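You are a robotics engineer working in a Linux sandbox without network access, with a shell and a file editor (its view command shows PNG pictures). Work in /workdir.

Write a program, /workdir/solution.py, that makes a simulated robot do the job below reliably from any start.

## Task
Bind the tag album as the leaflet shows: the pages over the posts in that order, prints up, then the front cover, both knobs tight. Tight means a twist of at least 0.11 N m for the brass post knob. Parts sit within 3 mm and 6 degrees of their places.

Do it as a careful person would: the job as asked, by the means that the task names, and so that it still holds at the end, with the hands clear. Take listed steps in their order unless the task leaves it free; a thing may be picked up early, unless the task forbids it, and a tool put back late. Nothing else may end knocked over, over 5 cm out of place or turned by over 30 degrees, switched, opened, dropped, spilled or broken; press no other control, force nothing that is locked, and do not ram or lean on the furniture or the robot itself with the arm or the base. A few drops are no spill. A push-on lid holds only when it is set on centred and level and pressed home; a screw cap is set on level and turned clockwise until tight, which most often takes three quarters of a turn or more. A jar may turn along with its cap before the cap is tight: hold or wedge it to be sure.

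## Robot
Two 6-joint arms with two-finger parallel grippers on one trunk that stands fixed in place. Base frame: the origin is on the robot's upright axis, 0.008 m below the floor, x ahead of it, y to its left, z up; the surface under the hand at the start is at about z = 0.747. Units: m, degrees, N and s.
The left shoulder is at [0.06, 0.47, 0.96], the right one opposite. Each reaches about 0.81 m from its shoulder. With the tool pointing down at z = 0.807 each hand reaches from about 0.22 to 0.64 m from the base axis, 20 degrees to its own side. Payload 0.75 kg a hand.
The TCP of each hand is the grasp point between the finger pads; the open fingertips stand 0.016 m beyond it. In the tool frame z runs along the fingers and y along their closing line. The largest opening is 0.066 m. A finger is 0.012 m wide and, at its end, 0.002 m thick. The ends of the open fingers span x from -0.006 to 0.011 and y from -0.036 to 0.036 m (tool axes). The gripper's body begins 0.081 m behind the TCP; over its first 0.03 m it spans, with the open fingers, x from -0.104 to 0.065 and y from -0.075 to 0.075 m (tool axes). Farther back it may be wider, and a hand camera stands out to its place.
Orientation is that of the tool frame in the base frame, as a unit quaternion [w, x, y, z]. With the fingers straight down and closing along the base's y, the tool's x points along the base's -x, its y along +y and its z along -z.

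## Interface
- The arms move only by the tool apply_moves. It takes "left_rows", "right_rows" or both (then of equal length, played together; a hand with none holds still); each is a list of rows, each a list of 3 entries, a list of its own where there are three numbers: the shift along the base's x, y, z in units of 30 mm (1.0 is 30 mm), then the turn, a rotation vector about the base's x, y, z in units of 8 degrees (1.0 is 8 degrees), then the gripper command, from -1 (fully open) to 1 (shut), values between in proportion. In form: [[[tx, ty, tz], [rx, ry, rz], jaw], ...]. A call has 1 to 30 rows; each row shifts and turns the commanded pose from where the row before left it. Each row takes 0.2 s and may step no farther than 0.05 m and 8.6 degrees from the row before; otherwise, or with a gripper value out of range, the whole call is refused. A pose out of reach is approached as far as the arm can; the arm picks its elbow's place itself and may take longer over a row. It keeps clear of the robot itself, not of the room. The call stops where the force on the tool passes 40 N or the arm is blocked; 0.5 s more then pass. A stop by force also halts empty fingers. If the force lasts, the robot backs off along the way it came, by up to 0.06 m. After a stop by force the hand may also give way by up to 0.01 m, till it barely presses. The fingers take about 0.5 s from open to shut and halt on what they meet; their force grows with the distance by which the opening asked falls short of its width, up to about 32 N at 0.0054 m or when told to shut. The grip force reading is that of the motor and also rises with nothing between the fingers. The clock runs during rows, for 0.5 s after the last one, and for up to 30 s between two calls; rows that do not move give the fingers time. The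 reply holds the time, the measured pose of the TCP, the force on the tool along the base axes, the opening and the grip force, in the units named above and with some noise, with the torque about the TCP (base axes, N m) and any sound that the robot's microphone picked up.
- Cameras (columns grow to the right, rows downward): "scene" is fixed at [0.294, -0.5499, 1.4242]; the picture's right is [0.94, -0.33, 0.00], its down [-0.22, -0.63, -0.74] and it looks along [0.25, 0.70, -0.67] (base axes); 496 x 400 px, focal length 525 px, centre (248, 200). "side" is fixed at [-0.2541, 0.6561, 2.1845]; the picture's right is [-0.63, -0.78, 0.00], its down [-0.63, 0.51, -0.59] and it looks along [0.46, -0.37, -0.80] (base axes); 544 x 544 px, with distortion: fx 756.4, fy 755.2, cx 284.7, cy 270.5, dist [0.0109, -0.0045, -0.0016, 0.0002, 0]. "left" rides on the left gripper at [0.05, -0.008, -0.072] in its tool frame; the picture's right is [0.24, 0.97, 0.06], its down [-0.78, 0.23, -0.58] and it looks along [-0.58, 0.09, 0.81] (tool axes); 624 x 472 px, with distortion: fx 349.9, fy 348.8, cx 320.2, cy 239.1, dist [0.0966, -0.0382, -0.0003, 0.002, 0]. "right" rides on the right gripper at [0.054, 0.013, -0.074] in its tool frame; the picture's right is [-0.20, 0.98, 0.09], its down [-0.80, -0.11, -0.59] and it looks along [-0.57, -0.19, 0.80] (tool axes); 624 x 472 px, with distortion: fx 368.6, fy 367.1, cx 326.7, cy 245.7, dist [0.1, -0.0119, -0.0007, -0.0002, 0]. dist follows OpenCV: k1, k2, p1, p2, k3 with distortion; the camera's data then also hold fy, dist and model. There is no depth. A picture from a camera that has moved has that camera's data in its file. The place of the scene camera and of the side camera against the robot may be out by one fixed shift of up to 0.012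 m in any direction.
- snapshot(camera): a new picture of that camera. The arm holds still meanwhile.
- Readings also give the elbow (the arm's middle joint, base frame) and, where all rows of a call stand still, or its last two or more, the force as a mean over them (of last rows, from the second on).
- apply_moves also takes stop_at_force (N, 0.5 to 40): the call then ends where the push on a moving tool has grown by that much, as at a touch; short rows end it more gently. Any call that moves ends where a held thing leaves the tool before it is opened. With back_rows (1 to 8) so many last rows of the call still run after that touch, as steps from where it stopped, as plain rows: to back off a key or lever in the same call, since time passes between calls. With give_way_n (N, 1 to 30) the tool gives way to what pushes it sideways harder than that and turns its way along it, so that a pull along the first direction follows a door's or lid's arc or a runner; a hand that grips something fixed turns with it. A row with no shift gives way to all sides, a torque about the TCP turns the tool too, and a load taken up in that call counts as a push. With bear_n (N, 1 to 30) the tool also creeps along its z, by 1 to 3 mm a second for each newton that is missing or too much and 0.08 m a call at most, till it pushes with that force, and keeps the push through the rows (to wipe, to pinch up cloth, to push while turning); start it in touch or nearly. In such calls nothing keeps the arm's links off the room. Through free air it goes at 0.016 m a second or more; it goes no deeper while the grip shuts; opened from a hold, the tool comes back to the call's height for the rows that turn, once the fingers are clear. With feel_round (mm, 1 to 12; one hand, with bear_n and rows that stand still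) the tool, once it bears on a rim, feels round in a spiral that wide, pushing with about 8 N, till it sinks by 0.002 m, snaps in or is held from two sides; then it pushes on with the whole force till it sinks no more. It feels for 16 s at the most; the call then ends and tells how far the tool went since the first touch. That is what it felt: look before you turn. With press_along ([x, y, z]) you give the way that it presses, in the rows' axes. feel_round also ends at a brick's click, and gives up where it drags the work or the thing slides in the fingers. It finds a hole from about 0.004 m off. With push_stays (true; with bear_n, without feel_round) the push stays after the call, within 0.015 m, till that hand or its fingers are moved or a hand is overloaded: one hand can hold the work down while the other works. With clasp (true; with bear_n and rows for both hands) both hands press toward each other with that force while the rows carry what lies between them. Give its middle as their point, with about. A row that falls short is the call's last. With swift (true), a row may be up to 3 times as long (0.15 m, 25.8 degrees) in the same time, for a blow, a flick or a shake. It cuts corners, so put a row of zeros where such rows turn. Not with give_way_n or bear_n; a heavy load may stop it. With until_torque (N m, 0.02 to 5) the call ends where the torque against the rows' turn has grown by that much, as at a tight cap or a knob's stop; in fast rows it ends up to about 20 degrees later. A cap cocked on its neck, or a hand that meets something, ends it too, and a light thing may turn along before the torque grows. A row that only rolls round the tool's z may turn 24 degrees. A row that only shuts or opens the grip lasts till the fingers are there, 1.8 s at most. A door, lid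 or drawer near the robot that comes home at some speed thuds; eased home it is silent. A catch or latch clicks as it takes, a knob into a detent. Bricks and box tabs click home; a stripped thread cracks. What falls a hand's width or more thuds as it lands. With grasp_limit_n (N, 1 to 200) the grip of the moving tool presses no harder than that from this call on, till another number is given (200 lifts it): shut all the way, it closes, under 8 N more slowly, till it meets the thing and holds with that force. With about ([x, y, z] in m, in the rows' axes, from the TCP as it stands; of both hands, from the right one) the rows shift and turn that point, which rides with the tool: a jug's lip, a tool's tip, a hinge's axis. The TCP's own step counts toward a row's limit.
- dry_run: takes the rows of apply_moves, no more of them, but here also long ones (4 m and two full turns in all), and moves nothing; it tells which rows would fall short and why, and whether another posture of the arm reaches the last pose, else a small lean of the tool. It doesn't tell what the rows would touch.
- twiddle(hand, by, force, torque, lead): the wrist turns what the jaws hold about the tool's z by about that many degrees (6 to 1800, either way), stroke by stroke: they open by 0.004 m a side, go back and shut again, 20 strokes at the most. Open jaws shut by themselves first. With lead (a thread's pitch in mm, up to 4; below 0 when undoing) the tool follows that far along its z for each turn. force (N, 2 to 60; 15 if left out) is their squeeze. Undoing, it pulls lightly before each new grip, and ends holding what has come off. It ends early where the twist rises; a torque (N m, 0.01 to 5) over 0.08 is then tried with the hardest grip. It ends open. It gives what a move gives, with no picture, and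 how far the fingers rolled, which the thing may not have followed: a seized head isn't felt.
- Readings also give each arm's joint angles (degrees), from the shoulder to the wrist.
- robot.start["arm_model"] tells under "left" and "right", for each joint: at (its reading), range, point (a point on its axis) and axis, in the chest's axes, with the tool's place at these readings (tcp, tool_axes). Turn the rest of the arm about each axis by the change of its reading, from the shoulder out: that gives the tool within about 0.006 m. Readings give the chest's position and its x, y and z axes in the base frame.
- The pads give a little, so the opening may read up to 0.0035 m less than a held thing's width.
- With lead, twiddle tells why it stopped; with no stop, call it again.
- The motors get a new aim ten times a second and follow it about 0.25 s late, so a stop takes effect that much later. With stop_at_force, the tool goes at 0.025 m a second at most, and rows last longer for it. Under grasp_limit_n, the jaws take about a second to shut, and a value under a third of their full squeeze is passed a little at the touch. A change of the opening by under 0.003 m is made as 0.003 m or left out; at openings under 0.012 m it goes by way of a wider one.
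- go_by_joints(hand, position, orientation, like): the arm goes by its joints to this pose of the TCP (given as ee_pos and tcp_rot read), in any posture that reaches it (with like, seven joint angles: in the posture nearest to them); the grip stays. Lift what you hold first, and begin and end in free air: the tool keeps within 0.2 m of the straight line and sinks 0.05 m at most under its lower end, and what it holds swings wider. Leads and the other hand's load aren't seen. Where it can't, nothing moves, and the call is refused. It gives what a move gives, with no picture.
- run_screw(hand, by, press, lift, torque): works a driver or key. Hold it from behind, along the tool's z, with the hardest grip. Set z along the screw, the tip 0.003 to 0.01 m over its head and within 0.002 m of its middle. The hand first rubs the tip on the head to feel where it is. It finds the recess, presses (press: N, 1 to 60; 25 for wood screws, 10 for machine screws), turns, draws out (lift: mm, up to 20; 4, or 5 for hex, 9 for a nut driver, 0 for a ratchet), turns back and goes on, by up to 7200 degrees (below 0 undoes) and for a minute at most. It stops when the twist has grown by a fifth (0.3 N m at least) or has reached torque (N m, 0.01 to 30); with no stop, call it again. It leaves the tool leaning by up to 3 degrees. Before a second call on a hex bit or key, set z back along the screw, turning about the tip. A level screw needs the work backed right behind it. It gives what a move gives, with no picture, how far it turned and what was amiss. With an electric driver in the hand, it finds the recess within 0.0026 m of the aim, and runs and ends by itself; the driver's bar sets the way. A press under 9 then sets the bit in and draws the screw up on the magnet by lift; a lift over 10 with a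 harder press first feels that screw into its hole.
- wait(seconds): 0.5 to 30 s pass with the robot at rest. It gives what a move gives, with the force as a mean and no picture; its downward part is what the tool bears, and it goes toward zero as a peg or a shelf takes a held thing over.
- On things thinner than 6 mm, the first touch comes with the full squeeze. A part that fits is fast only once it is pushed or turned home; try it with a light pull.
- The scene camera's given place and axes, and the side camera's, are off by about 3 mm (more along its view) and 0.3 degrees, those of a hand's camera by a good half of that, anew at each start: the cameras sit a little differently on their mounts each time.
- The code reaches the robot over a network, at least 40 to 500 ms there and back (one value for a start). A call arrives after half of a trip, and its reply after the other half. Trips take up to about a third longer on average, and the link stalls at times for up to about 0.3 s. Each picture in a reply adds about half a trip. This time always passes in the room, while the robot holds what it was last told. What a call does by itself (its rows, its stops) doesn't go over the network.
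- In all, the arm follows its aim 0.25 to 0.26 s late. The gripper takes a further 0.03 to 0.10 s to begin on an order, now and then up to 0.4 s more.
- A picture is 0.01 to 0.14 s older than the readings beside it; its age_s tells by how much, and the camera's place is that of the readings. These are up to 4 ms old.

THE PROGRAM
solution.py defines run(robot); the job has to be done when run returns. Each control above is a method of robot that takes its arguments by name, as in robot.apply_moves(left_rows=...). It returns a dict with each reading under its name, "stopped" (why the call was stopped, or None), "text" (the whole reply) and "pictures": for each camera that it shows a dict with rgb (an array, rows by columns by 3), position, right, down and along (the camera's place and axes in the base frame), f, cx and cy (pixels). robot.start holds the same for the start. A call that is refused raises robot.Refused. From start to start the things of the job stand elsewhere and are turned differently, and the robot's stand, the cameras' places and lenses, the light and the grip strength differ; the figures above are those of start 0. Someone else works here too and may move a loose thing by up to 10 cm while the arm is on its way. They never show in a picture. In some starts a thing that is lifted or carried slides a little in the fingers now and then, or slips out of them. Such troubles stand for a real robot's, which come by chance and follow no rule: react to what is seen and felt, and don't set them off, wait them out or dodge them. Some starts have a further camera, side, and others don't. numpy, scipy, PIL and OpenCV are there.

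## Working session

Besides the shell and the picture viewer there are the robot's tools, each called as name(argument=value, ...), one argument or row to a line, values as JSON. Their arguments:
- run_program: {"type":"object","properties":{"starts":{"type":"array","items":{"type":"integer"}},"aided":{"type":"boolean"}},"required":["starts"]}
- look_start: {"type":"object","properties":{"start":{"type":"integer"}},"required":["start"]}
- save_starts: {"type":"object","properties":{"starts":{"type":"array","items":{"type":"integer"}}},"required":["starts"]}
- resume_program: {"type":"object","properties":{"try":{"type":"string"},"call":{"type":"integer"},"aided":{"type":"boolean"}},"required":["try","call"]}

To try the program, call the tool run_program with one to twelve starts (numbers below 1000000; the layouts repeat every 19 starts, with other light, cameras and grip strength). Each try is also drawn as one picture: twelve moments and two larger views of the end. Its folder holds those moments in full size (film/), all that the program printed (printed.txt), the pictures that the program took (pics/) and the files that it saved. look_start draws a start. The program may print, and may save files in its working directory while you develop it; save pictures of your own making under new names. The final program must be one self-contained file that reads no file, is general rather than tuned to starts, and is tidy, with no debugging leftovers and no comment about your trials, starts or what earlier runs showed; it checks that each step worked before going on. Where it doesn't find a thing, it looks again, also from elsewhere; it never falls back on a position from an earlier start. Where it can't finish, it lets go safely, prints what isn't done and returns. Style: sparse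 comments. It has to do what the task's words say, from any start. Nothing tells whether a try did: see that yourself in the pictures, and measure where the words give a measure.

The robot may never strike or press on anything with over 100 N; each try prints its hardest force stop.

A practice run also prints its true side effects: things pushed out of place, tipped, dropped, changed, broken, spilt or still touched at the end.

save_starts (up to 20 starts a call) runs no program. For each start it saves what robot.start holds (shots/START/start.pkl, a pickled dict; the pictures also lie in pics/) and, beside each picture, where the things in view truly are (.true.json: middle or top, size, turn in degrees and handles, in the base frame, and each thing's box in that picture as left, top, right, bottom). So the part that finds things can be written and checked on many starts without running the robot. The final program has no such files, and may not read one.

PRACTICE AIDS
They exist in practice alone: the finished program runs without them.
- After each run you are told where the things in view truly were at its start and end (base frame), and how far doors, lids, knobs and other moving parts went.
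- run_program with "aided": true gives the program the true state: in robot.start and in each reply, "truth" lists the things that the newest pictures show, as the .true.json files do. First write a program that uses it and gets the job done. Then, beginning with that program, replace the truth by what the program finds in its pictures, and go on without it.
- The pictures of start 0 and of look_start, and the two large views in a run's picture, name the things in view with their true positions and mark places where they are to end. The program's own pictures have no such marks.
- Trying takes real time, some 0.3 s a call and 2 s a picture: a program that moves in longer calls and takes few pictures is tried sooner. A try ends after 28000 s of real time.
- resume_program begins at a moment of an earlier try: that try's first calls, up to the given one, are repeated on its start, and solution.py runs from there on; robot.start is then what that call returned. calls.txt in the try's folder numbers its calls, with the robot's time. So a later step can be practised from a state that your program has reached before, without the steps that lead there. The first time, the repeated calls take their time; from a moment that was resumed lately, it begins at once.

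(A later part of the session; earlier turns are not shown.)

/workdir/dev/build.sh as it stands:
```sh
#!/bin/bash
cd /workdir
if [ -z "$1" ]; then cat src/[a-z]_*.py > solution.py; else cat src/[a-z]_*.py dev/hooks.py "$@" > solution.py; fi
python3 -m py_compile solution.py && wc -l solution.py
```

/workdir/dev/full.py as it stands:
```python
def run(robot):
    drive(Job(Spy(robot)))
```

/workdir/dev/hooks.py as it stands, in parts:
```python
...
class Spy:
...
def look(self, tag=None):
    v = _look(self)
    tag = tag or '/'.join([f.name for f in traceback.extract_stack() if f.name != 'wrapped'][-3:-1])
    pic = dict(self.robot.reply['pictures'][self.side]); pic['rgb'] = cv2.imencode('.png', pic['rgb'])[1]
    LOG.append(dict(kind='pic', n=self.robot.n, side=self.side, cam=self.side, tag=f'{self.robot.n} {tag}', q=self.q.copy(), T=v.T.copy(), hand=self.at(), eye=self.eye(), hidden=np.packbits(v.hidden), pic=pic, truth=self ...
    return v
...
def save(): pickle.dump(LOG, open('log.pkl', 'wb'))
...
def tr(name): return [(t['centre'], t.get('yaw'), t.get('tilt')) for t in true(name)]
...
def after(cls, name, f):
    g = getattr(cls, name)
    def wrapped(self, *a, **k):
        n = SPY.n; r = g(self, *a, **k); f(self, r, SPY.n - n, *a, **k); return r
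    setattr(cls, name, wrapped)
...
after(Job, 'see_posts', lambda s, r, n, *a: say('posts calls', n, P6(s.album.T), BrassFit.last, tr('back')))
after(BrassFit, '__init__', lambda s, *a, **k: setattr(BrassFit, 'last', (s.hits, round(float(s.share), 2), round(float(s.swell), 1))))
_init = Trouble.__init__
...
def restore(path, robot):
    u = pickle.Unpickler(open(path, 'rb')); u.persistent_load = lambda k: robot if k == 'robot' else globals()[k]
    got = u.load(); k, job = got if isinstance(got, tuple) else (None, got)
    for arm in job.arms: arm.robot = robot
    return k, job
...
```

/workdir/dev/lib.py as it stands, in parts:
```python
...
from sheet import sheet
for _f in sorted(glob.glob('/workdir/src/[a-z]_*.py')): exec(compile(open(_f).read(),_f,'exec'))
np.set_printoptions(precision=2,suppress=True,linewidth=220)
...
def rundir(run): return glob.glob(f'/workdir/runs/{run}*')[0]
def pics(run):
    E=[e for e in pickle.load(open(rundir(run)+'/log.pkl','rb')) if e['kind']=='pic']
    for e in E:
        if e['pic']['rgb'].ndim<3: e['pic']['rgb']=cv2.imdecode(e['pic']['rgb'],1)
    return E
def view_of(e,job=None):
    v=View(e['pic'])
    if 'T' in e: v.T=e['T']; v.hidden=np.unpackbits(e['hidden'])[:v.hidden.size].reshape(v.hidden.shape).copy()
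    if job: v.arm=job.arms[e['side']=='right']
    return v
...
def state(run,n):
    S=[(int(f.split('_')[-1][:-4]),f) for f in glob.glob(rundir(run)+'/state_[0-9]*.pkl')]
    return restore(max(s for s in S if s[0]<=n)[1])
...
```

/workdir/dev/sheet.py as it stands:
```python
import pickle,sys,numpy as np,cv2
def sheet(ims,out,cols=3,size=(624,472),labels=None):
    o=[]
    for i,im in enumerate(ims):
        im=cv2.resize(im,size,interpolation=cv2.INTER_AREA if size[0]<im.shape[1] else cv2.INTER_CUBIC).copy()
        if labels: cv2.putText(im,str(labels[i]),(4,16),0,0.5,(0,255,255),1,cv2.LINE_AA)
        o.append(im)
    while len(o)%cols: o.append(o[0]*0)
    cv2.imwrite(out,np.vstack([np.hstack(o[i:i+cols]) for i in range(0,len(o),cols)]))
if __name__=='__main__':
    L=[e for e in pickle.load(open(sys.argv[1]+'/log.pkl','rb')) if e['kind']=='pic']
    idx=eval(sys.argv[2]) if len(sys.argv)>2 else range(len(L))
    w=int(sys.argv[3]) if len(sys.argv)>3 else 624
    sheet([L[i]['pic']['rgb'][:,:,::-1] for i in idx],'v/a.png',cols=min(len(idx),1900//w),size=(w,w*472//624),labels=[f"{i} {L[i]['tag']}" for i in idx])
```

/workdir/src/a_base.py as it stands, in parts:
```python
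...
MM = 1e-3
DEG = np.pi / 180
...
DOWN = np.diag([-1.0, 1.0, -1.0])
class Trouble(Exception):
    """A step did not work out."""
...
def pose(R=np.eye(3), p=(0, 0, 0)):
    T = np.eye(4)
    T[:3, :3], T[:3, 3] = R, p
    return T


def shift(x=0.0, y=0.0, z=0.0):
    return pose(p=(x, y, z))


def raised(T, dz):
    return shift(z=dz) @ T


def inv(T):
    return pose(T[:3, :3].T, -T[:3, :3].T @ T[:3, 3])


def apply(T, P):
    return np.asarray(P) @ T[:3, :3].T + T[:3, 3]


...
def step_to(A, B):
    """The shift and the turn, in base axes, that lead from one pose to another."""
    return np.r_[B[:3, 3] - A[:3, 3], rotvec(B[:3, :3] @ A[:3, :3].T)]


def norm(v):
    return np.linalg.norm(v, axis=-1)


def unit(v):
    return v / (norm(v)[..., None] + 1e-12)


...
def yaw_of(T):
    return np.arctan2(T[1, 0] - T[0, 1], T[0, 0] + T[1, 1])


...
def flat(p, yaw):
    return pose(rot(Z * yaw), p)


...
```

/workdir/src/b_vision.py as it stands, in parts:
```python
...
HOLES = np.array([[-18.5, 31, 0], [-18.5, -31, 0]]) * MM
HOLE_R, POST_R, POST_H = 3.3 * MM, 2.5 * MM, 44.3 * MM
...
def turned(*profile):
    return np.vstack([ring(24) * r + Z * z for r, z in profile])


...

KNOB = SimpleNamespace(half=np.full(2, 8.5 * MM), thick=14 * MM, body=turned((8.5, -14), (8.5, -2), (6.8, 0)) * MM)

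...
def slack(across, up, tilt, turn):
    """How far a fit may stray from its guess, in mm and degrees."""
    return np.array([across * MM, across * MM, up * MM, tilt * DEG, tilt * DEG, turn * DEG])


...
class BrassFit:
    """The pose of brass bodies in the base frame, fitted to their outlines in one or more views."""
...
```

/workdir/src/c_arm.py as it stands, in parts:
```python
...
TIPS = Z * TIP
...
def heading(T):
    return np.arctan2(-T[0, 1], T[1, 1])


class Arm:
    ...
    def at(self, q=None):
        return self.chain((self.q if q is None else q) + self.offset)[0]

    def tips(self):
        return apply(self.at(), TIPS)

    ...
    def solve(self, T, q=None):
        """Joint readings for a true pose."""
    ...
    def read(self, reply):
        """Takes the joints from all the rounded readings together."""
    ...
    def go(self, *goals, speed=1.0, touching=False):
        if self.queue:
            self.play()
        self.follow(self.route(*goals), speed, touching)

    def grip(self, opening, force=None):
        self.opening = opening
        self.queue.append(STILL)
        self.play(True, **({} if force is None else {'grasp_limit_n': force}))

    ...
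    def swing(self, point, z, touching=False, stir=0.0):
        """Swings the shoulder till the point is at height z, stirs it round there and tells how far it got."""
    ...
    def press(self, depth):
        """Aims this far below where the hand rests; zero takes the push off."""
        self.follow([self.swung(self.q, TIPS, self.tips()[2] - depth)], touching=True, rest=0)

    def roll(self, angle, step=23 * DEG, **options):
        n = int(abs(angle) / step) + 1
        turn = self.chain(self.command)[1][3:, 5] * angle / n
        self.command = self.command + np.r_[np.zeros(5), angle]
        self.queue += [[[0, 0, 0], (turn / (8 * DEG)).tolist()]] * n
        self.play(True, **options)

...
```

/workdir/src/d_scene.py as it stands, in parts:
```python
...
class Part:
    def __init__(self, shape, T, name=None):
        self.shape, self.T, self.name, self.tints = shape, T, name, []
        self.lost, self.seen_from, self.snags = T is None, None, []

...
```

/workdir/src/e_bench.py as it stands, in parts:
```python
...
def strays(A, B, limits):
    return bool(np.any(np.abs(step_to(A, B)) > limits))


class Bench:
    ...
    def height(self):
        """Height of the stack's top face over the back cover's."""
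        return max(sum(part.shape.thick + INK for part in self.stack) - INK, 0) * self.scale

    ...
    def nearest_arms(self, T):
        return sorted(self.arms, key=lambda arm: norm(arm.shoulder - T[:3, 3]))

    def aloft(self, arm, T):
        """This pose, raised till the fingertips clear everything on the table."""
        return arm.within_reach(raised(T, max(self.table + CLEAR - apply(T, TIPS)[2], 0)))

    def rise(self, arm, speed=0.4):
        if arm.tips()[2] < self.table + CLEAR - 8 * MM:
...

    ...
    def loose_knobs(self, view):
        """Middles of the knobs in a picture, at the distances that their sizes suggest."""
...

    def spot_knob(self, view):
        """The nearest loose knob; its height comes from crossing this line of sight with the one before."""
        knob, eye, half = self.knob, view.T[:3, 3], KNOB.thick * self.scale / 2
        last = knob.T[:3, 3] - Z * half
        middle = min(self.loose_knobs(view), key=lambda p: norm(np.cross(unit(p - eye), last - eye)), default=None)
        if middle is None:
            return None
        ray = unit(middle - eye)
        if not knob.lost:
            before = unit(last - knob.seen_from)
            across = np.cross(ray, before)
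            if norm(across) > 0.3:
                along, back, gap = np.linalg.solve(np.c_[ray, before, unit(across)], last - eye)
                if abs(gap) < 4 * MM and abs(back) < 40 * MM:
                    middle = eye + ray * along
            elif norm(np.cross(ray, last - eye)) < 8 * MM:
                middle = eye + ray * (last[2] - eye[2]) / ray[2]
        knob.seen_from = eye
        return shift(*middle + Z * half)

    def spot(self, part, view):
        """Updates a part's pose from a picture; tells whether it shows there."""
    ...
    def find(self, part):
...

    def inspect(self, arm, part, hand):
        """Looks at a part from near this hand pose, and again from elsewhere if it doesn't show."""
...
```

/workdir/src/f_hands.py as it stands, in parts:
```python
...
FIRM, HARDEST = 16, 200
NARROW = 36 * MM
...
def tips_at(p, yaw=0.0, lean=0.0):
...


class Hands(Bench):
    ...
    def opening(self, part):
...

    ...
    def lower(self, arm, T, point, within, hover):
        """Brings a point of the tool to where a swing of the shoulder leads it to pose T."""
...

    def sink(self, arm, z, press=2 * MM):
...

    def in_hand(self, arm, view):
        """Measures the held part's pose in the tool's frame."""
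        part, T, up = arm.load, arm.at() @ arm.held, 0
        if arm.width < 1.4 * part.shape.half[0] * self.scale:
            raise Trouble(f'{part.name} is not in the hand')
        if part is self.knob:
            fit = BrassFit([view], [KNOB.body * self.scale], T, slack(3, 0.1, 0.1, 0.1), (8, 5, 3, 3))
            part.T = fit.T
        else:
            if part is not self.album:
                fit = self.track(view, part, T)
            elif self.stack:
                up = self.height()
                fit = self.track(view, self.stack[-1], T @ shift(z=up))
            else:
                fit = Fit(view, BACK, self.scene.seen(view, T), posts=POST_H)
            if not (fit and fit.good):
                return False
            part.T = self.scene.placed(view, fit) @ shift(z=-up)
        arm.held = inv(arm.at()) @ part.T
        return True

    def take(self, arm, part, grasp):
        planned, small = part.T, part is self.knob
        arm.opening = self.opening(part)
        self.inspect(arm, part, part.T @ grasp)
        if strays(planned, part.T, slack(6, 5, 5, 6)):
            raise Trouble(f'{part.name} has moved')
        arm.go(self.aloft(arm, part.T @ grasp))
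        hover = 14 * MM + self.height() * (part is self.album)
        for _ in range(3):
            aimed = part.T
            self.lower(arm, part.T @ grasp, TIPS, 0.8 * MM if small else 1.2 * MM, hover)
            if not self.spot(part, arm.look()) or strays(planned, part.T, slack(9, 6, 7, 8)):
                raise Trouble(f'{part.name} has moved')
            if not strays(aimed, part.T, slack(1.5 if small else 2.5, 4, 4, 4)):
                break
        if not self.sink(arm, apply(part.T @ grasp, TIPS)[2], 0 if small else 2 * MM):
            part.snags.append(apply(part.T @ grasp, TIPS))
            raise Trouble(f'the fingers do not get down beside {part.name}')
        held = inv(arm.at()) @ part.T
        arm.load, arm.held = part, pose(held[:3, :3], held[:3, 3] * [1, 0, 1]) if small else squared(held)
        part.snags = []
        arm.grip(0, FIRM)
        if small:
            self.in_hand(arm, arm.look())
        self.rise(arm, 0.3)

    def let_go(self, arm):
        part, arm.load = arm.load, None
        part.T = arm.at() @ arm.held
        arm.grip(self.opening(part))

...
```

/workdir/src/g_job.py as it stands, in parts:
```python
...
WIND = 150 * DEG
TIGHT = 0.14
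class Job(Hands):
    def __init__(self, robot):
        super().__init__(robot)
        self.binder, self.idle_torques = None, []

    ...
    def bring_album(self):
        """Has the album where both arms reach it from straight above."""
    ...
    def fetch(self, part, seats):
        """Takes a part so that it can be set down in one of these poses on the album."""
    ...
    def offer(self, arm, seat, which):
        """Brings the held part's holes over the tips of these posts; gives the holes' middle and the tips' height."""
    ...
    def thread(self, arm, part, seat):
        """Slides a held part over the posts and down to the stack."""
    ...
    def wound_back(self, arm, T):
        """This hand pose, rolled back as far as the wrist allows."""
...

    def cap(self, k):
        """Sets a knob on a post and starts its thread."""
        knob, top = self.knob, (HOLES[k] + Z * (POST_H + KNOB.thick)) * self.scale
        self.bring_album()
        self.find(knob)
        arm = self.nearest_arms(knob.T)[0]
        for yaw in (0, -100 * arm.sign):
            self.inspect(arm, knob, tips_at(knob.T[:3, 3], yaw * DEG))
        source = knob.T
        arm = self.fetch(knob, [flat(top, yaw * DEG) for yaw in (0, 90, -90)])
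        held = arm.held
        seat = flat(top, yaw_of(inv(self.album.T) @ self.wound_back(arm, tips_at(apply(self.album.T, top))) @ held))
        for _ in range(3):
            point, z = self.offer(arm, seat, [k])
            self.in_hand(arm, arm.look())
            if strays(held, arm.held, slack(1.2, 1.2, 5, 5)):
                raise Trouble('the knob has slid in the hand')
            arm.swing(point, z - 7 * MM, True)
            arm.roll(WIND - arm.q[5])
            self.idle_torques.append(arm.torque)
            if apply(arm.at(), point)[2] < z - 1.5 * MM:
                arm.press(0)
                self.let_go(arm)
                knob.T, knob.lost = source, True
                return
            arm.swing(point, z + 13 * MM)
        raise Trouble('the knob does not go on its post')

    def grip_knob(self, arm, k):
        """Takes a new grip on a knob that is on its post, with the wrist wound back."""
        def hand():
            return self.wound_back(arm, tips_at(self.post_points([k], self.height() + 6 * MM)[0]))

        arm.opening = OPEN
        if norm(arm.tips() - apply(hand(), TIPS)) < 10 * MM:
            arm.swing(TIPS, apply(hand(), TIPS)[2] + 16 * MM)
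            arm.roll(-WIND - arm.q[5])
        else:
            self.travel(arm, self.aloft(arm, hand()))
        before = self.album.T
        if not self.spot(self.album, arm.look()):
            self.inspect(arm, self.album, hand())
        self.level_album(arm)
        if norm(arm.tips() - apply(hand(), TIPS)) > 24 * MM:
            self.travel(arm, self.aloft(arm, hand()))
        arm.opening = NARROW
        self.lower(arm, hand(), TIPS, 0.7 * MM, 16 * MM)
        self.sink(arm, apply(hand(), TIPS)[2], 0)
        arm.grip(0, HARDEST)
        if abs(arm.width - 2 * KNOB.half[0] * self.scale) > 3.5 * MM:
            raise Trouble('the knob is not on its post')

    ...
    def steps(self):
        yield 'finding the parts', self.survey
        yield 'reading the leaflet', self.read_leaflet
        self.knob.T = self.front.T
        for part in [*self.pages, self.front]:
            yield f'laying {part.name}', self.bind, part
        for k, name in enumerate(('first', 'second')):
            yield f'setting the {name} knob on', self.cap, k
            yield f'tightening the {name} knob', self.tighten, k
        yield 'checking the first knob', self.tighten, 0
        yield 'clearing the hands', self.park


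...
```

View /workdir/v/a.png

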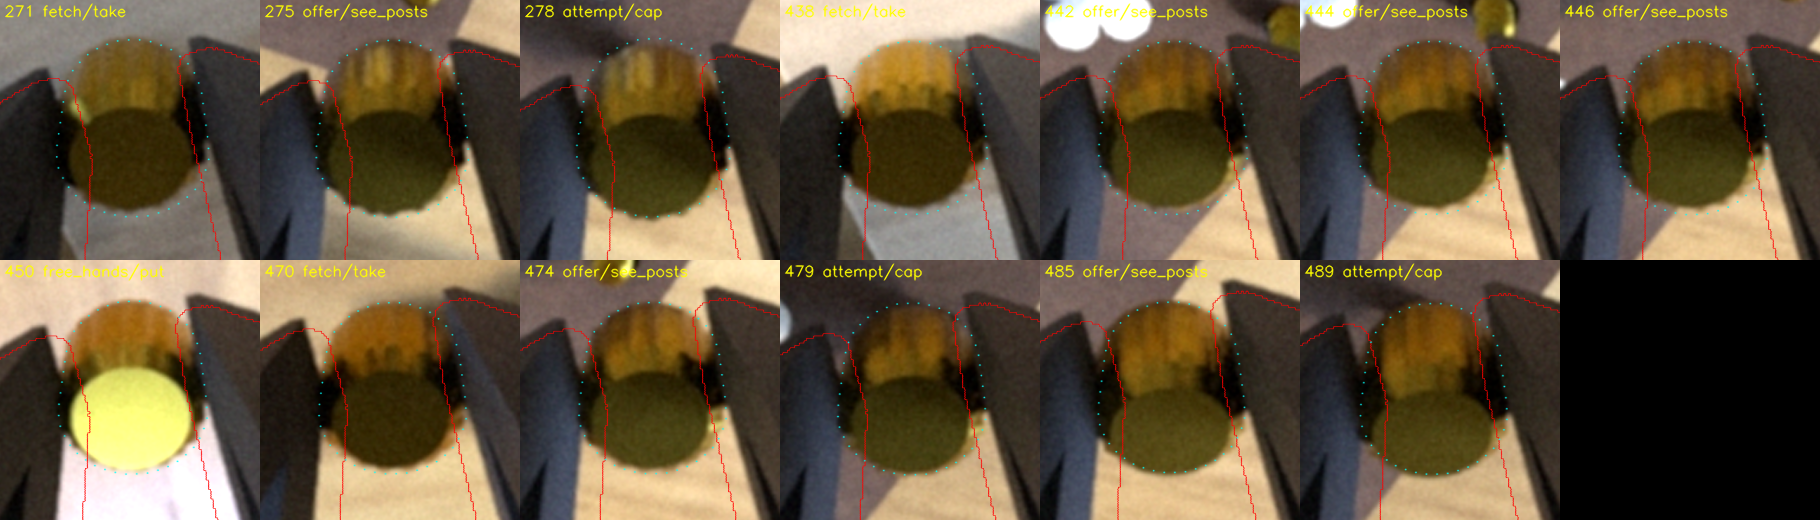

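```bash
cd /workdir && cat > dev/t26.py <<'E'
exec(open('/workdir/dev/lib.py').read())
job=state('021',300); s=job.scale; print(s, job.table)
E=pics('021'); held=[(e,view_of(e)) for e in E if e['held'] is not None and e['n']<480]
free=[(e,view_of(e),p) for e in E for ns,p in (((256,258,260,264,268),(.5805,-.2628,.760)),((425,427,429,431,435),(.5005,-.275,.760)),((456,458,462,467),(.2795,-.150,.751))) if e['n'] in ns]
for R,cb,ct in itertools.product((8.2,8.5),(0.01,.8,1.6),(1.7,2.4)):
    body=turned((R-cb,-14),(R,-14+cb),(R,-ct),(6.8,0))*MM*s; out=[];hs=[];zs=[];fh=[];sw=[]
    for e,v in held:
        H=pose(DOWN,[0,0,MM*{0:5.4,1:7.3,2:7.5}[(e['n']>400)+(e['n']>460)]])
        f=BrassFit([v],[body],e['hand']@H,slack(3,.1,.1,.1)*[1,.03,1,1,1,1],(12,8,5,3,3)); out.append((inv(e['hand'])@f.T)[0,3]/MM); hs.append(f.hits[0])
    for e,v,p in free:
        f=BrassFit([v],[body],shift(*p),slack(20,20,.1,.1)); zs.append((f.T[2,3]-p[2])/MM); fh.append(f.hits[0]); sw.append(f.swell)
    tri=[(BrassFit([v for e,v,q in free if q==p],[body],shift(*p),slack(20,20,.1,.1)).T[2,3]-p[2])/MM for p in dict.fromkeys(q for _,_,q in free)]
    print(R,cb,ct,'hand',np.round(out,1),np.mean(hs).round(1),'free',np.mean(fh).round(1),np.round(zs).astype(int),np.round(tri,1))
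E
python3 dev/t26.py
```

```text
0.9904455879849207 0.7405677574290331
8.2 0.01 1.7 hand [ 0.6  0.5  0.6 -1.  -0.9 -0.9 -1.  -1.  -2.2 -2.2 -2. ] 16.3 free 37.1 [-10  -8  -9  -8  -4  -8 -10  -4 -10  -5  -4  -2  -4  -4] [2.  2.6 2.3]
8.2 0.01 2.4 hand [ 0.5  0.5  0.5 -1.  -1.  -0.9 -1.  -1.1 -2.1 -2.3 -2.1] 19.6 free 38.1 [-8 -7 -7 -6 -2 -7 -8 -3 -9 -3 -3  0 -3 -3] [2.6 3.2 2.7]
8.2 0.8 1.7 hand [ 0.8  0.8  0.8 -0.6 -0.7 -0.6 -0.7 -0.8 -1.9 -2.  -1.8] 19.7 free 38.2 [-7 -7 -8 -7 -3 -8 -9 -3 -9 -4 -3 -1 -3 -3] [1.9 2.5 1.9]
8.2 0.8 2.4 hand [ 0.7  0.7  0.7 -0.7 -0.8 -0.7 -0.7 -0.9 -1.9 -2.1 -1.9] 20.4 free 39.3 [-6 -6 -6 -5 -1 -7 -7 -2 -7 -2 -2  0 -2 -2] [2.5 2.9 2.1]
8.2 1.6 1.7 hand [ 1.   1.   1.  -0.3 -0.5 -0.4 -0.4 -0.5 -1.6 -1.8 -1.6] 20.4 free 39.0 [-6 -6 -6 -6 -2 -7 -7 -3 -8 -2 -2  0 -2 -2] [1.8 2.1 1.4]
8.2 1.6 2.4 hand [ 0.9  0.9  0.9 -0.4 -0.6 -0.5 -0.5 -0.7 -1.7 -1.9 -1.8] 20.5 free 39.4 [-4 -5 -5 -4  0 -6 -6 -1 -6 -1 -1  1 -1  0] [2.4 2.5 1.7]
8.5 0.01 1.7 hand [-0.1  0.1  1.2 -1.5 -1.5 -1.4 -1.5 -1.5 -2.6 -2.6 -1.9] 10.4 free 37.8 [-14 -13 -13 -13  -7 -15 -14  -9 -15  -8  -9  -7  -9  -7] [1.7 2.3 2. ]
8.5 0.01 2.4 hand [ 0.2  0.3  0.4 -1.4 -1.3 -1.3 -1.4 -1.3 -2.6 -2.5 -2.2] 13.8 free 38.9 [-12 -11 -11 -11  -5 -14 -13  -8 -13  -6  -7  -5  -8  -6] [2.3 3.  2.6]
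8.5 0.8 1.7 hand [ 0.4  0.7  1.  -1.  -1.1 -1.1 -1.1 -1.  -2.3 -2.2 -1.8] 11.3 free 39.0 [-12 -12 -12 -11  -6 -14 -13  -8 -13  -7  -8  -6  -8  -6] [1.6 2.3 1.8]
8.5 0.8 2.4 hand [ 0.5  0.5  0.5 -0.9 -1.  -0.9 -1.  -1.  -2.2 -2.3 -2.1] 18.2 free 39.1 [-10 -10 -10 -10  -4 -13 -12  -6 -11  -5  -6  -5  -6  -4] [2.2 2.8 2.2]
8.5 1.6 1.7 hand [ 1.   0.9  0.9 -0.6 -0.6 -0.6 -0.6 -0.6 -1.8 -1.9 -1.6] 16.1 free 39.2 [-11 -11 -11 -10  -4 -14 -12  -7 -12  -5  -7  -5  -7  -5] [1.5 2.1 1.4]
8.5 1.6 2.4 hand [ 0.8  0.7  0.7 -0.6 -0.7 -0.7 -0.7 -0.8 -1.9 -2.  -1.9] 19.8 free 40.4 [ -8  -9 -11  -9  -3 -13 -10  -6 -10  -3  -5  -5  -5  -3] [2.1 2.5 1.8]
```

```bash
cd /workdir && python3 - <<'E'
def sub(p,a,b):
    s=open(p).read(); assert s.count(a)==1,(p,a,s.count(a)); open(p,'w').write(s.replace(a,b))
sub('src/b_vision.py',"KNOB = SimpleNamespace(half=np.full(2, 8.5 * MM), thick=14 * MM, body=turned((8.5, -14), (8.5, -2), (6.8, 0)) * MM)",
"KNOB = SimpleNamespace(half=np.full(2, 8.2 * MM), thick=14 * MM,\n                       body=turned((6.6, -14), (8.2, -12.4), (8.2, -2.4), (6.8, 0)) * MM)")
E
cat > dev/x7.py <<'E'
def run(robot):
    robot = Spy(robot); robot.n = 282
    k, job = restore('/workdir/runs/021_start14/state_282.pkl', robot); globals()['JOB'] = job; arm = job.arms[1]
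    try:
        for t in (.5, 2): print(t, [robot.wait(seconds=t)['right_ft_torque'][2] for i in range(7)])
        for i in range(11):
            job.grip_knob(arm, 0); arm.press(10 * MM)
            try:
                arm.roll(WIND - arm.q[5], until_torque=0.08)
            except Halted as e:
                print(e); print(arm.q[5] / DEG, arm.tips() / MM, arm.torque, robot.last['right_wrist_force'])
                for i in range(3):
                    arm.read(robot.wait(seconds=.5)); print(arm.q[5] / DEG, arm.tips() / MM, arm.torque, robot.last['right_wrist_force'])
                arm.look(); print(tr('knob')[0], tr('back'))
                arm.grip(NARROW); print('open', arm.tips() / MM)
                arm.read(robot.wait(seconds=1)); print('open', arm.tips() / MM)
                break
            arm.press(0); arm.grip(NARROW); print(tr('knob')[0], tr('back'))
    finally: save()
E
dev/build.sh dev/x7.py
```

```text
1734 solution.py
```

resume_program(
  try="021_start14",
  call=282,
  aided=true,
)

```text
start 14: the program ran to its end; ended at 640 s after 105 calls; force stops 0; side effects: the hand isn't clear of tj knob0; picture: runs/022_start14/film.png
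truly, at the start (base frame, m): album back cover middle [0.48, 0.092, 0.762], turned 95.0 degrees; blue album page middle [0.596, 0.339, 0.757], turned 102.0 degrees; yellow album page middle [0.611, 0.239, 0.757], turned 99.0 degrees; red album page middle [0.607, -0.16, 0.755], turned -69.0 degrees; green album page middle [0.461, 0.318, 0.757], turned -71.0 degrees; pink album page middle [0.456, -0.185, 0.755], turned -74.0 degrees; purple album page middle [0.443, -0.085, 0.755], turned 78.0 degrees; orange album page middle [0.475, 0.214, 0.757], turned 114.0 degrees; album front cover middle [0.588, -0.059, 0.756], turned 101.0 degrees; brass post knob middle [0.585, -0.26, 0.752], turned -171.0 degrees; brass post knob middle [0.505, -0.273, 0.752], turned 73.0 degrees; page board middle [0.531, 0.275, 0.746], turned -80.0 degrees; cover board middle [0.527, -0.153, 0.745], turned -81.0 degrees
truly, at the end (base frame, m): album back cover middle [0.306, -0.016, 0.761], turned 46.0 degrees; blue album page middle [0.303, -0.013, 0.744], turned 46.0 degrees; yellow album page middle [0.303, -0.013, 0.749], turned 46.0 degrees; red album page middle [0.303, -0.012, 0.753], turned 47.0 degrees; green album page middle [0.303, -0.014, 0.757], turned 46.0 degrees; pink album page middle [0.303, -0.013, 0.762], turned 47.0 degrees; purple album page middle [0.302, -0.013, 0.766], turned 47.0 degrees; orange album page middle [0.302, -0.013, 0.771], turned 46.0 degrees; album front cover middle [0.305, -0.016, 0.775], turned 46.0 degrees; brass post knob middle [0.271, -0.008, 0.785], turned 37.0 degrees; brass post knob middle [0.505, -0.273, 0.752], turned 73.0 degrees; page board middle [0.531, 0.275, 0.746], turned -80.0 degrees; cover board middle [0.527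, -0.153, 0.745], turned -81.0 degrees
0.5 [-0.02, 0.0, 0.0, -0.01, -0.01, 0.0, -0.01]
2 [-0.01, 0.0, -0.05, -0.01, 0.02, -0.01, -0.02]
([0.27, -0.011, 0.79], 108.0, 0) [([0.301, 0.007, 0.762], 88.0, 0)]
([0.27, -0.01, 0.789], 168.0, 0) [([0.302, 0.007, 0.762], 88.0, 0)]
([0.271, -0.009, 0.788], -131.0, 0) [([0.303, 0.008, 0.762], 87.0, 0)]
([0.272, -0.01, 0.788], -71.0, 0) [([0.303, 0.007, 0.762], 88.0, 0)]
([0.271, -0.01, 0.787], -10.0, 0) [([0.303, 0.007, 0.762], 86.0, 0)]
([0.272, -0.009, 0.786], 50.0, 0) [([0.304, 0.007, 0.762], 86.0, 0)]
([0.271, -0.008, 0.786], 109.0, 0) [([0.303, 0.008, 0.762], 85.0, 0)]
the right arm was stopped: stopped in row 7 (right hand): the torque grew by the amount asked; the commanded pose is now the measured one
-16.578397829356614 [268.53  -5.49 782.24] -0.05972619848208281 [2.3, 5.1, -0.7]
-16.88748902050216 [268.52  -5.48 782.25] -0.013000552499459516 [1.3, 3.2, -0.4]
-16.88748902050216 [268.52  -5.48 782.25] -0.031311185311521626 [1.6, 4.0, -1.5]
-16.88748902050216 [268.52  -5.48 782.25] -0.03264599197674699 [1.5, 3.9, 0.5]
([0.271, -0.008, 0.785], 37.0, 0) [([0.306, -0.016, 0.761], 46.0, 0)]
open [269.12  -5.76 782.22]
open [269.12  -5.76 782.22]
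```

```bash
cd /workdir && cat > dev/ed.py <<'E'
import glob,re
def where(a):
    F=[p for p in sorted(glob.glob('/workdir/src/[a-z]_*.py')) if a in open(p).read()]
    assert len(F)==1,(a,F); return F[0]
def sub(a,b,p=None):
    p=p or where(a); s=open(p).read(); assert s.count(a)==1,(p,a,s.count(a)); open(p,'w').write(s.replace(a,b))
def method(name,text,p=None):
    """replace a def (method or function) by text"""
    p=p or where(f'def {name}('); L=open(p).read().split('\n')
    i=next(k for k,l in enumerate(L) if l.strip().startswith(f'def {name}(')); ind=len(L[i])-len(L[i].lstrip()); j=i+1
    while j<len(L) and (not L[j].strip() or len(L[j])-len(L[j].lstrip())>ind): j+=1
    while not L[j-1].strip(): j-=1
    new=text.strip('\n').split('\n') if text.strip() else []
    if not new: j+=1+(ind==0)
    open(p,'w').write('\n'.join(L[:i]+new+L[j:]))
E
python3 - <<'E'
exec(open('/workdir/dev/ed.py').read())
sub("self.lost, self.seen_from, self.snags = T is None, None, []","self.lost, self.sights, self.snags = T is None, [], []")
method('spot_knob','''
    def spot_knob(self, view):
        """The nearest loose knob; its height comes from crossing this line of sight with earlier ones."""
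        knob, eye = self.knob, view.T[:3, 3]
        middle = min(self.loose_knobs(view), key=lambda p: norm(p - knob.T[:3, 3]), default=None)
        if middle is None:
            return None
        ray = unit(middle - eye)
        sight = [(middle, np.eye(3) - 0.995 * np.outer(ray, ray))]
        for knob.sights in (knob.sights[-4:] + sight, sight):
            crossing = np.linalg.solve(sum(W for _, W in knob.sights), sum(W @ p for p, W in knob.sights))
            if all(norm(W @ (p - crossing)) < 2 * MM and norm(p - crossing) < 25 * MM for p, W in knob.sights):
                break
        return raised(shift(*eye + ray * (crossing[2] - eye[2]) / ray[2]), KNOB.thick * self.scale / 2)
''')
sub("fit = BrassFit([view], [KNOB.body * self.scale], T, slack(3, 0.1, 0.1, 0.1), (8, 5, 3, 3))\n            part.T = fit.T",
    "part.T = BrassFit([view], [KNOB.body * self.scale], T, slack(0.1, 0.1, 0.1, 0.1) + np.r_[X, 0, 0, 0] * 3 * MM).T")
method('take','''
    def take(self, arm, part, grasp):
        planned, small = part.T, part is self.knob
        arm.opening = self.opening(part)
        if small:
            self.inspect(arm, part, tips_at(part.T[:3, 3], heading(grasp) - np.copysign(100 * DEG, heading(grasp) + arm.sign)))
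        self.inspect(arm, part, part.T @ grasp)
        if strays(planned, part.T, slack(10, 15, 5, 8)):
            raise Trouble(f'{part.name} has moved')
        arm.go(self.aloft(arm, part.T @ grasp))
        planned, hover = part.T, (18 if small else 14) * MM + self.height() * (part is self.album)
        for _ in range(3):
            aimed = part.T
            self.lower(arm, part.T @ grasp, TIPS, 0.8 * MM if small else 1.2 * MM, hover)
            if not self.spot(part, arm.look()) or strays(planned, part.T, slack(9, 6, 7, 8)):
                raise Trouble(f'{part.name} has moved')
            if not strays(aimed, part.T, slack(1.2 if small else 2.5, 4, 4, 4)):
                break
        if not self.sink(arm, apply(part.T @ grasp, TIPS)[2], 0 if small else 2 * MM):
            part.snags.append(apply(part.T @ grasp, TIPS))
            raise Trouble(f'the fingers do not get down beside {part.name}')
        arm.grip(0, HARDEST if small else FIRM)
        held = inv(arm.at()) @ part.T
        arm.load, arm.held = part, squared(held @ flat((0, 0, 0), heading(grasp)), 1) if small else squared(held, 0)
        part.sights, part.snags = [], []
        if small:
            self.in_hand(arm, arm.look())
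        self.rise(arm, 0.3)
''')
method('squared','''
def squared(held, axis):
    """A part's pose in the tool's frame once the jaws have centred it and closed along this axis of it."""
    R = np.zeros((3, 3))
    R[:, axis], R[:, 2] = Y * np.sign(held[1, axis]), unit(held[:3, 2] * [1, 0, 1])
    R[:, 1 - axis] = np.cross(R[:, 2], R[:, axis]) * (-1) ** axis
    return pose(R, held[:3, 3] * [1, 0, 1])
''')
method('cap','''
    def cap(self, k):
        """Sets a knob on a post and starts its thread."""
        knob, top = self.knob, (HOLES[k] + Z * (POST_H + KNOB.thick)) * self.scale
        self.bring_album()
        arm = self.fetch(knob, [flat(top, yaw * DEG) for yaw in (0, 90, -90)])
        held, hand = arm.held, self.wound_back(arm, tips_at(apply(self.album.T, top)))
        seat = flat(top, yaw_of(inv(self.album.T) @ hand @ held))
        for _ in range(2):
            point, z = self.offer(arm, seat, [k])
            self.in_hand(arm, arm.look())
            if strays(held, arm.held, slack(1, 1, 5, 5)):
                raise Trouble('the knob has slid in the hand')
            if arm.swing(point, z - 7 * MM, True) > z - 2.5 * MM:
                arm.swing(point, z - 7 * MM, True, 1.2 * MM)
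            arm.roll(WIND - arm.q[5])
            self.idle_torques.append(arm.torque)
            self.in_hand(arm, arm.look())
            if apply(arm.at(), point)[2] + 1.4 * norm(step_to(held, arm.held)[:3]) < z - 1.8 * MM:
                arm.press(0)
                self.let_go(arm)
                knob.T, knob.lost = self.knob_place, True
                return
            arm.roll(-WIND - arm.q[5])
            arm.swing(point, z + 13 * MM)
        raise Trouble('the knob does not go on its post')
''')
sub("        before = self.album.T\n","")
method('tighten','''
    def turn_knob(self, arm, press, seated):
        """Turns a gripped knob through one stroke, in small steps once it is seated; gives the twist reached."""
        twists = []
        arm.press(press if seated else 8 * MM)
        while arm.q[5] < WIND - 5 * DEG and len(twists) < 6:
            arm.roll(7 * DEG if seated else min(38 * DEG, WIND - arm.q[5]))
            twists.append(arm.torque - np.median(self.idle_torques))
            if max(twists[-3:]) < 0.07:
                self.idle_torques.append(arm.torque)
                if len(twists) > 2 or not seated:
                    twists, seated = [], False
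            elif not seated:
                arm.press(press)
                seated = True
            if len(twists) > 2 and np.mean(twists[-3:]) > TIGHT:
                break
        arm.roll(-1 * DEG)
        arm.press(0)
        arm.grip(NARROW)
        return np.mean(sorted(twists)[-3:]) if len(twists) > 2 else 0

    def tighten(self, k, seated=False):
        """Runs a knob down, pressing the album on the table so that it doesn't turn along."""
        self.find(self.album)
        arm, press = self.binder or self.nearest_arms(self.album.T)[0], 12 * MM
        for _ in range(16):
            self.grip_knob(arm, k)
            self.binder = None
            twist = self.turn_knob(arm, press, seated)
            if twist > TIGHT:
                return
            seated = twist > 0.07
            press = min(press + 2 * MM * seated, 18 * MM)
        raise Trouble('a knob does not get tight')
''')
sub("self.knob.T = self.front.T\n","self.knob.T = self.knob_place = self.front.T\n")
sub("self.tighten, 0\n","self.tighten, 0, True\n")
sub("self.binder, self.idle_torques = None, []","self.binder, self.knob_place, self.idle_torques = None, None, []")
sub("after(BrassFit,","after(Job, 'turn_knob', lambda s, r, n, arm, *a: (note if r else say)('twist %.3f idle %.3f' % (r, np.median(s.idle_torques)), arm.side[0]))\nafter(BrassFit,",'/workdir/dev/hooks.py')
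E
dev/build.sh dev/full.py
```

```text
1724 solution.py
```

run_program(
  starts=[1,2],
  aided=true,
)

```text
start 1: the program ran to its end; ended at 179 s after 128 calls; force stops 0; side effects: none; picture: runs/023_start1/film.png
truly, at the start (base frame, m): album back cover middle [0.516, -0.005, 0.762], turned 48.0 degrees; blue album page middle [0.584, 0.138, 0.756], turned 76.0 degrees; yellow album page middle [0.63, -0.261, 0.758], turned 76.0 degrees; red album page middle [0.618, -0.17, 0.758], turned -81.0 degrees; green album page middle [0.442, 0.231, 0.756], turned -90.0 degrees; pink album page middle [0.478, -0.282, 0.758], turned -77.0 degrees; purple album page middle [0.478, -0.18, 0.758], turned 71.0 degrees; orange album page middle [0.449, 0.125, 0.756], turned 86.0 degrees; album front cover middle [0.578, 0.243, 0.756], turned -102.0 degrees; brass post knob middle [0.627, -0.325, 0.754], turned -12.0 degrees; brass post knob middle [0.527, -0.363, 0.754], turned -145.0 degrees; page board middle [0.512, 0.186, 0.746], turned -87.0 degrees; yellow t-shirt middle [0.41, -0.741, 0.766], its own corners (two of the hem, then the upper outer ends) [[0.474, -0.753, 0.74], [0.438, -0.668, 0.74], [0.405, -0.644, 0.74], [0.461, -0.818, 0.74]], the middle of its top edge [0.309, -0.729, 0.74], 20% lying open
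truly, at the end (base frame, m): album back cover middle [0.471, -0.005, 0.762], turned 48.0 degrees; blue album page middle [0.584, 0.138, 0.756], turned 76.0 degrees; yellow album page middle [0.63, -0.261, 0.758], turned 76.0 degrees; red album page middle [0.618, -0.17, 0.758], turned -81.0 degrees; green album page middle [0.442, 0.231, 0.756], turned -90.0 degrees; pink album page middle [0.478, -0.282, 0.758], turned -77.0 degrees; purple album page middle [0.478, -0.18, 0.758], turned 71.0 degrees; orange album page middle [0.449, 0.125, 0.756], turned 86.0 degrees; album front cover middle [0.578, 0.243, 0.756], turned -102.0 degrees; brass post knob middle [0.627, -0.325, 0.754], turned -12.0 degrees; brass post knob middle [0.527, -0.363, 0.754], turned -145.0 degrees; page board middle [0.512, 0.186, 0.746], turned -87.0 degrees; cover board middle [0.552, -0.26, 0.747], turned -84.0 degrees; leaflet middle [0.809, 0.029, 0.871], turned -87.0 degrees; yellow t-shirt middle [0.41, -0.741, 0.766], its own corners (two of the hem, then the upper outer ends) [[0.474, -0.753, 0.74], [0.438, -0.668, 0.74], [0.405, -0.644, 0.74], [0.461, -0.818, 0.74]], the middle of its top edge [0.309, -0.729, 0.74], 20% lying open
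marks [2, 32, 34] clock 179.1
32 cal [[-0.1, 0.1, -0.2, -0.3, 0.7, -3.5], [1.2, 0.2, -0.5, -2.9, -0.2, 1.1]] misfit [1.16 4.79] 40 s 0.965
34 blyeregrpipuor
44 TROUBLE the fingers do not get down beside the back cover ['bring_album', 'carry', 'take']
54 TROUBLE the fingers do not get down beside the back cover ['bring_album', 'carry', 'take']
64 TROUBLE the fingers do not get down beside the back cover ['bring_album', 'carry', 'take']
78 TROUBLE the fingers do not get down beside the back cover ['bring_album', 'carry', 'take']
85 TROUBLE the back cover cannot be taken where it lies ['bind', 'bring_album', 'carry']
97 TROUBLE the fingers do not get down beside the back cover ['bring_album', 'carry', 'take']
107 TROUBLE the fingers do not get down beside the back cover ['bring_album', 'carry', 'take']
116 TROUBLE the fingers do not get down beside the back cover ['bring_album', 'carry', 'take']
128 TROUBLE the fingers do not get down beside the back cover ['bring_album', 'carry', 'take']
128 GAVE UP the fingers do not get down beside the back cover

start 2: the program ran to its end; ended at 160 s after 119 calls; force stops 0; side effects: the hand isn't clear of tj back; picture: runs/023_start2/film.png
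truly, at the start (base frame, m): album back cover middle [0.542, -0.065, 0.767], turned -100.0 degrees; blue album page middle [0.488, -0.23, 0.759], turned -77.0 degrees; yellow album page middle [0.641, -0.314, 0.759], turned -83.0 degrees; red album page middle [0.613, 0.188, 0.759], turned 53.0 degrees; green album page middle [0.498, -0.323, 0.759], turned -83.0 degrees; pink album page middle [0.633, -0.227, 0.759], turned -94.0 degrees; purple album page middle [0.596, 0.09, 0.759], turned 71.0 degrees; orange album page middle [0.47, 0.123, 0.759], turned 73.0 degrees; album front cover middle [0.491, 0.213, 0.76], turned -84.0 degrees; brass post knob middle [0.623, -0.406, 0.756], turned 138.0 degrees; brass post knob middle [0.542, -0.37, 0.756], turned 97.0 degrees; cover board middle [0.562, -0.304, 0.749], turned -87.0 degrees; page board middle [0.539, 0.152, 0.749], turned -104.0 degrees
truly, at the end (base frame, m): album back cover middle [0.494, -0.071, 0.767], turned -96.0 degrees; blue album page middle [0.488, -0.23, 0.759], turned -77.0 degrees; yellow album page middle [0.641, -0.314, 0.759], turned -83.0 degrees; red album page middle [0.613, 0.188, 0.759], turned 53.0 degrees; green album page middle [0.498, -0.323, 0.759], turned -83.0 degrees; pink album page middle [0.633, -0.227, 0.759], turned -94.0 degrees; purple album page middle [0.596, 0.09, 0.759], turned 71.0 degrees; orange album page middle [0.47, 0.123, 0.759], turned 73.0 degrees; album front cover middle [0.491, 0.213, 0.76], turned -84.0 degrees; brass post knob middle [0.623, -0.406, 0.756], turned 138.0 degrees; brass post knob middle [0.542, -0.37, 0.756], turned 97.0 degrees; page board middle [0.539, 0.152, 0.749], turned -104.0 degrees; cover board middle [0.562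, -0.304, 0.749], turned -87.0 degrees; leaflet middle [0.82, -0.096, 0.873], turned -87.0 degrees
marks [2, 32, 34] clock 159.7
32 cal [[-0.5, 0.1, 0.0, 1.1, 0.7, -5.2], [1.7, 0.2, -0.2, -4.3, -0.0, 3.4]] misfit [1.2  5.04] 51 s 1.047
34 blyeregrpipuor
43 TROUBLE the fingers do not get down beside the back cover ['bring_album', 'carry', 'take']
54 TROUBLE the fingers do not get down beside the back cover ['bring_album', 'carry', 'take']
64 TROUBLE the fingers do not get down beside the back cover ['bring_album', 'carry', 'take']
73 TROUBLE the fingers do not get down beside the back cover ['bring_album', 'carry', 'take']
79 TROUBLE the back cover cannot be taken where it lies ['bind', 'bring_album', 'carry']
91 TROUBLE the fingers do not get down beside the back cover ['bring_album', 'carry', 'take']
101 TROUBLE the fingers do not get down beside the back cover ['bring_album', 'carry', 'take']
111 TROUBLE the fingers do not get down beside the back cover ['bring_album', 'carry', 'take']
119 TROUBLE the back cover has moved ['bring_album', 'carry', 'take']
119 GAVE UP the back cover has moved
```

```bash
cd /workdir && for s in 1 2; do awk '$1<=55 || /==/' runs/023_start$s/trace.txt | cut -c1-170; done; cat > dev/tr.py <<'E'
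exec(open('/workdir/dev/lib.py').read())
run,side,a,b=sys.argv[1],sys.argv[2],int(sys.argv[3]),int(sys.argv[4])
L=pickle.load(open(rundir(run)+'/log.pkl','rb'))
job=state(run,a); arm=job.arms[side=='right']; print('table',job.table/MM)
for e in L:
    if e['kind']!='pic' and a<=e['n']<=b:
        r=e['r']; arm.read(r); T=arm.at()
        print(e['n'],r['clock'],'tips',apply(T,TIPS)/MM,'z',T[:2,2]/DEG,'q',np.round(arm.q/DEG,1),'F',r[side+'_wrist_force'],r[side+'_grip_width'],r[side+'_gripper_force'])
E
python3 dev/tr.py 023_start1 right 40 45;python3 dev/tr.py 023_start1 left 40 45;  python3 dev/tr.py 023_start2 right 39 44
```

```text
== 0 finding the parts call 2 clock 0.0
   25 spot left the back cover False [([0.516, -0.005, 0.762], 48.0, 0)]
   27 spot left the back cover [519.08  -5.81 738.54] yaw 48.4 tilt 0.0 [([0.516, -0.005, 0.762], 48.0, 0)]
   30 spot right the back cover [514.84  -4.18 743.19] yaw 49.0 tilt 0.0 [([0.516, -0.005, 0.762], 48.0, 0)]
   32 spot right the back cover False [([0.516, -0.005, 0.762], 48.0, 0)]
32 cal [[-0.1, 0.1, -0.2, -0.3, 0.7, -3.5], [1.2, 0.2, -0.5, -2.9, -0.2, 1.1]] misfit [1.16 4.79] 40 s 0.965
== 1 reading the leaflet call 32 clock 43.3
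34 blyeregrpipuor
== 2 laying the blue page call 34 clock 47.1
   37 spot left the back cover [518.14  -5.65 741.42] yaw 48.6 tilt 0.0 [([0.516, -0.005, 0.762], 48.0, 0)]
   40 aim calls 1 [ 0.32 -0.1   0.13]
   41 spot left the back cover [518.47  -5.95 742.55] yaw 48.9 tilt 0.0 [([0.516, -0.005, 0.762], 48.0, 0)]
   42 swing miss 4.8 z 740.5 True
   43 swing miss 4.8 z 740.5 True
   44 swing miss 4.8 z 740.5 True
44 TROUBLE the fingers do not get down beside the back cover ['bring_album', 'carry', 'take']
   47 spot left the back cover [518.13  -5.39 741.69] yaw 48.5 tilt 0.0 [([0.516, -0.005, 0.762], 48.0, 0)]
   50 aim calls 1 [-0.94  0.45  0.13]
   51 spot left the back cover [517.69  -5.53 742.34] yaw 48.8 tilt 0.0 [([0.516, -0.005, 0.762], 48.0, 0)]
   52 swing miss 6.1 z 741.6 True
   53 swing miss 6.0 z 741.5 True
   54 swing miss 6.1 z 741.6 True
54 TROUBLE the fingers do not get down beside the back cover ['bring_album', 'carry', 'take']
== 0 finding the parts call 2 clock 0.0
   25 spot left the back cover False [([0.542, -0.065, 0.767], -100.0, 0)]
   27 spot left the back cover [545.   -67.4  742.85] yaw -100.0 tilt 0.0 [([0.542, -0.065, 0.767], -100.0, 0)]
   30 spot right the back cover [542.6  -65.62 745.36] yaw -99.8 tilt 0.0 [([0.542, -0.065, 0.767], -100.0, 0)]
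   32 spot right the back cover False [([0.542, -0.065, 0.767], -100.0, 0)]
32 cal [[-0.5, 0.1, 0.0, 1.1, 0.7, -5.2], [1.7, 0.2, -0.2, -4.3, -0.0, 3.4]] misfit [1.2  5.04] 51 s 1.047
== 1 reading the leaflet call 32 clock 43.3
34 blyeregrpipuor
== 2 laying the blue page call 34 clock 47.0
   36 spot right the back cover [541.95 -64.76 744.22] yaw -99.8 tilt 0.0 [([0.542, -0.065, 0.767], -100.0, 0)]
   39 aim calls 1 [0.9  0.39 0.44]
   40 spot right the back cover [541.69 -64.59 744.42] yaw -99.7 tilt 0.0 [([0.542, -0.065, 0.767], -100.0, 0)]
   41 swing miss 5.3 z 742.5 True
   42 swing miss 5.3 z 742.5 True
   43 swing miss 5.3 z 742.5 True
43 TROUBLE the fingers do not get down beside the back cover ['bring_album', 'carry', 'take']
   46 spot right the back cover [541.31 -65.62 743.94] yaw -98.8 tilt 0.0 [([0.541, -0.066, 0.767], -99.0, 0)]
   50 aim calls 2 [-0.56 -0.5   0.07]
   51 spot right the back cover [541.27 -65.58 744.43] yaw -98.7 tilt 0.0 [([0.541, -0.066, 0.767], -99.0, 0)]
   52 swing miss 11.0 z 748.2 True
   53 swing miss 10.6 z 747.8 True
   54 swing miss 10.8 z 748.0 True
54 TROUBLE the fingers do not get down beside the back cover ['bring_album', 'carry', 'take']
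table 740.2133714008336
40 57.9 tips [ 360.15 -328.29  880.07] z [-0.24  0.12] q [ 23.9   3.5 118.9   3.2  58.2  23.4] F [-4.6, -1.8, -0.3] 0.066 0.1
42 59.7 tips [ 360.15 -328.29  880.07] z [-0.24  0.12] q [ 23.9   3.5 118.9   3.2  58.2  23.4] F [-4.7, -1.4, -0.7] 0.066 0.1
43 60.9 tips [ 360.15 -328.29  880.07] z [-0.24  0.12] q [ 23.9   3.5 118.9   3.2  58.2  23.4] F [-4.2, -1.9, -2.0] 0.066 0.1
44 62.1 tips [ 360.22 -328.29  880.08] z [-0.23  0.12] q [ 23.9   3.5 118.9   3.2  58.2  23.4] F [-4.2, -2.3, -0.2] 0.066 0.2
45 64.3 tips [ 360.22 -328.29  880.08] z [-0.23  0.12] q [ 23.9   3.5 118.9   3.2  58.2  23.4] F [-4.3, -0.4, -0.2] 0.066 0.0
table 740.2133714008336
40 57.9 tips [497.09  12.07 753.66] z [ 8.46 -7.93] q [46.6 65.  38.1 -0.5 64.7  8.7] F [3.4, -3.0, -0.8] 0.066 0.0
42 59.7 tips [494.66  14.54 740.48] z [ 7.86 -7.28] q [46.6 66.2 38.2 -0.5 64.4  8.7] F [-0.7, -0.7, 7.1] 0.066 0.0
43 60.9 tips [494.88  14.37 740.48] z [ 7.78 -7.16] q [46.6 66.5 37.5 -0.5 64.9  8.9] F [-11.7, 12.5, 8.3] 0.066 0.0
44 62.1 tips [494.88  14.37 740.48] z [ 7.78 -7.16] q [46.6 66.5 37.5 -0.5 64.9  8.9] F [-11.8, 11.8, 8.0] 0.066 0.0
45 64.3 tips [490.43  19.51 808.57] z [ 7.6  -6.93] q [46.6 58.8 39.6 -0.5 70.8  8.8] F [5.6, -7.0, -2.3] 0.066 0.0
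table 741.7111682816042
39 54.7 tips [511.55 -56.5  751.14] z [10.04 -1.05] q [43.6 64.3 39.5 -4.1 70.  54.5] F [2.5, 2.4, -0.8] 0.066 0.0
41 56.5 tips [508.81 -58.95 742.46] z [ 9.43 -1.59] q [43.6 64.9 40.  -4.  69.8 54.5] F [-6.2, -6.1, 10.4] 0.0658 0.2
42 57.7 tips [508.81 -58.95 742.46] z [ 9.43 -1.59] q [43.6 64.9 40.  -4.  69.8 54.5] F [-2.6, -2.7, 9.8] 0.0658 0.1
43 58.9 tips [508.81 -58.95 742.46] z [ 9.43 -1.59] q [43.6 64.9 40.  -4.  69.8 54.5] F [-2.0, -2.0, 10.6] 0.0658 0.1
44 61.3 tips [502.96 -61.38 811.51] z [ 8.72 -1.83] q [43.7 58.2 39.8 -3.4 77.3 53.5] F [-1.3, 0.6, -3.1] 0.066 0.2
```

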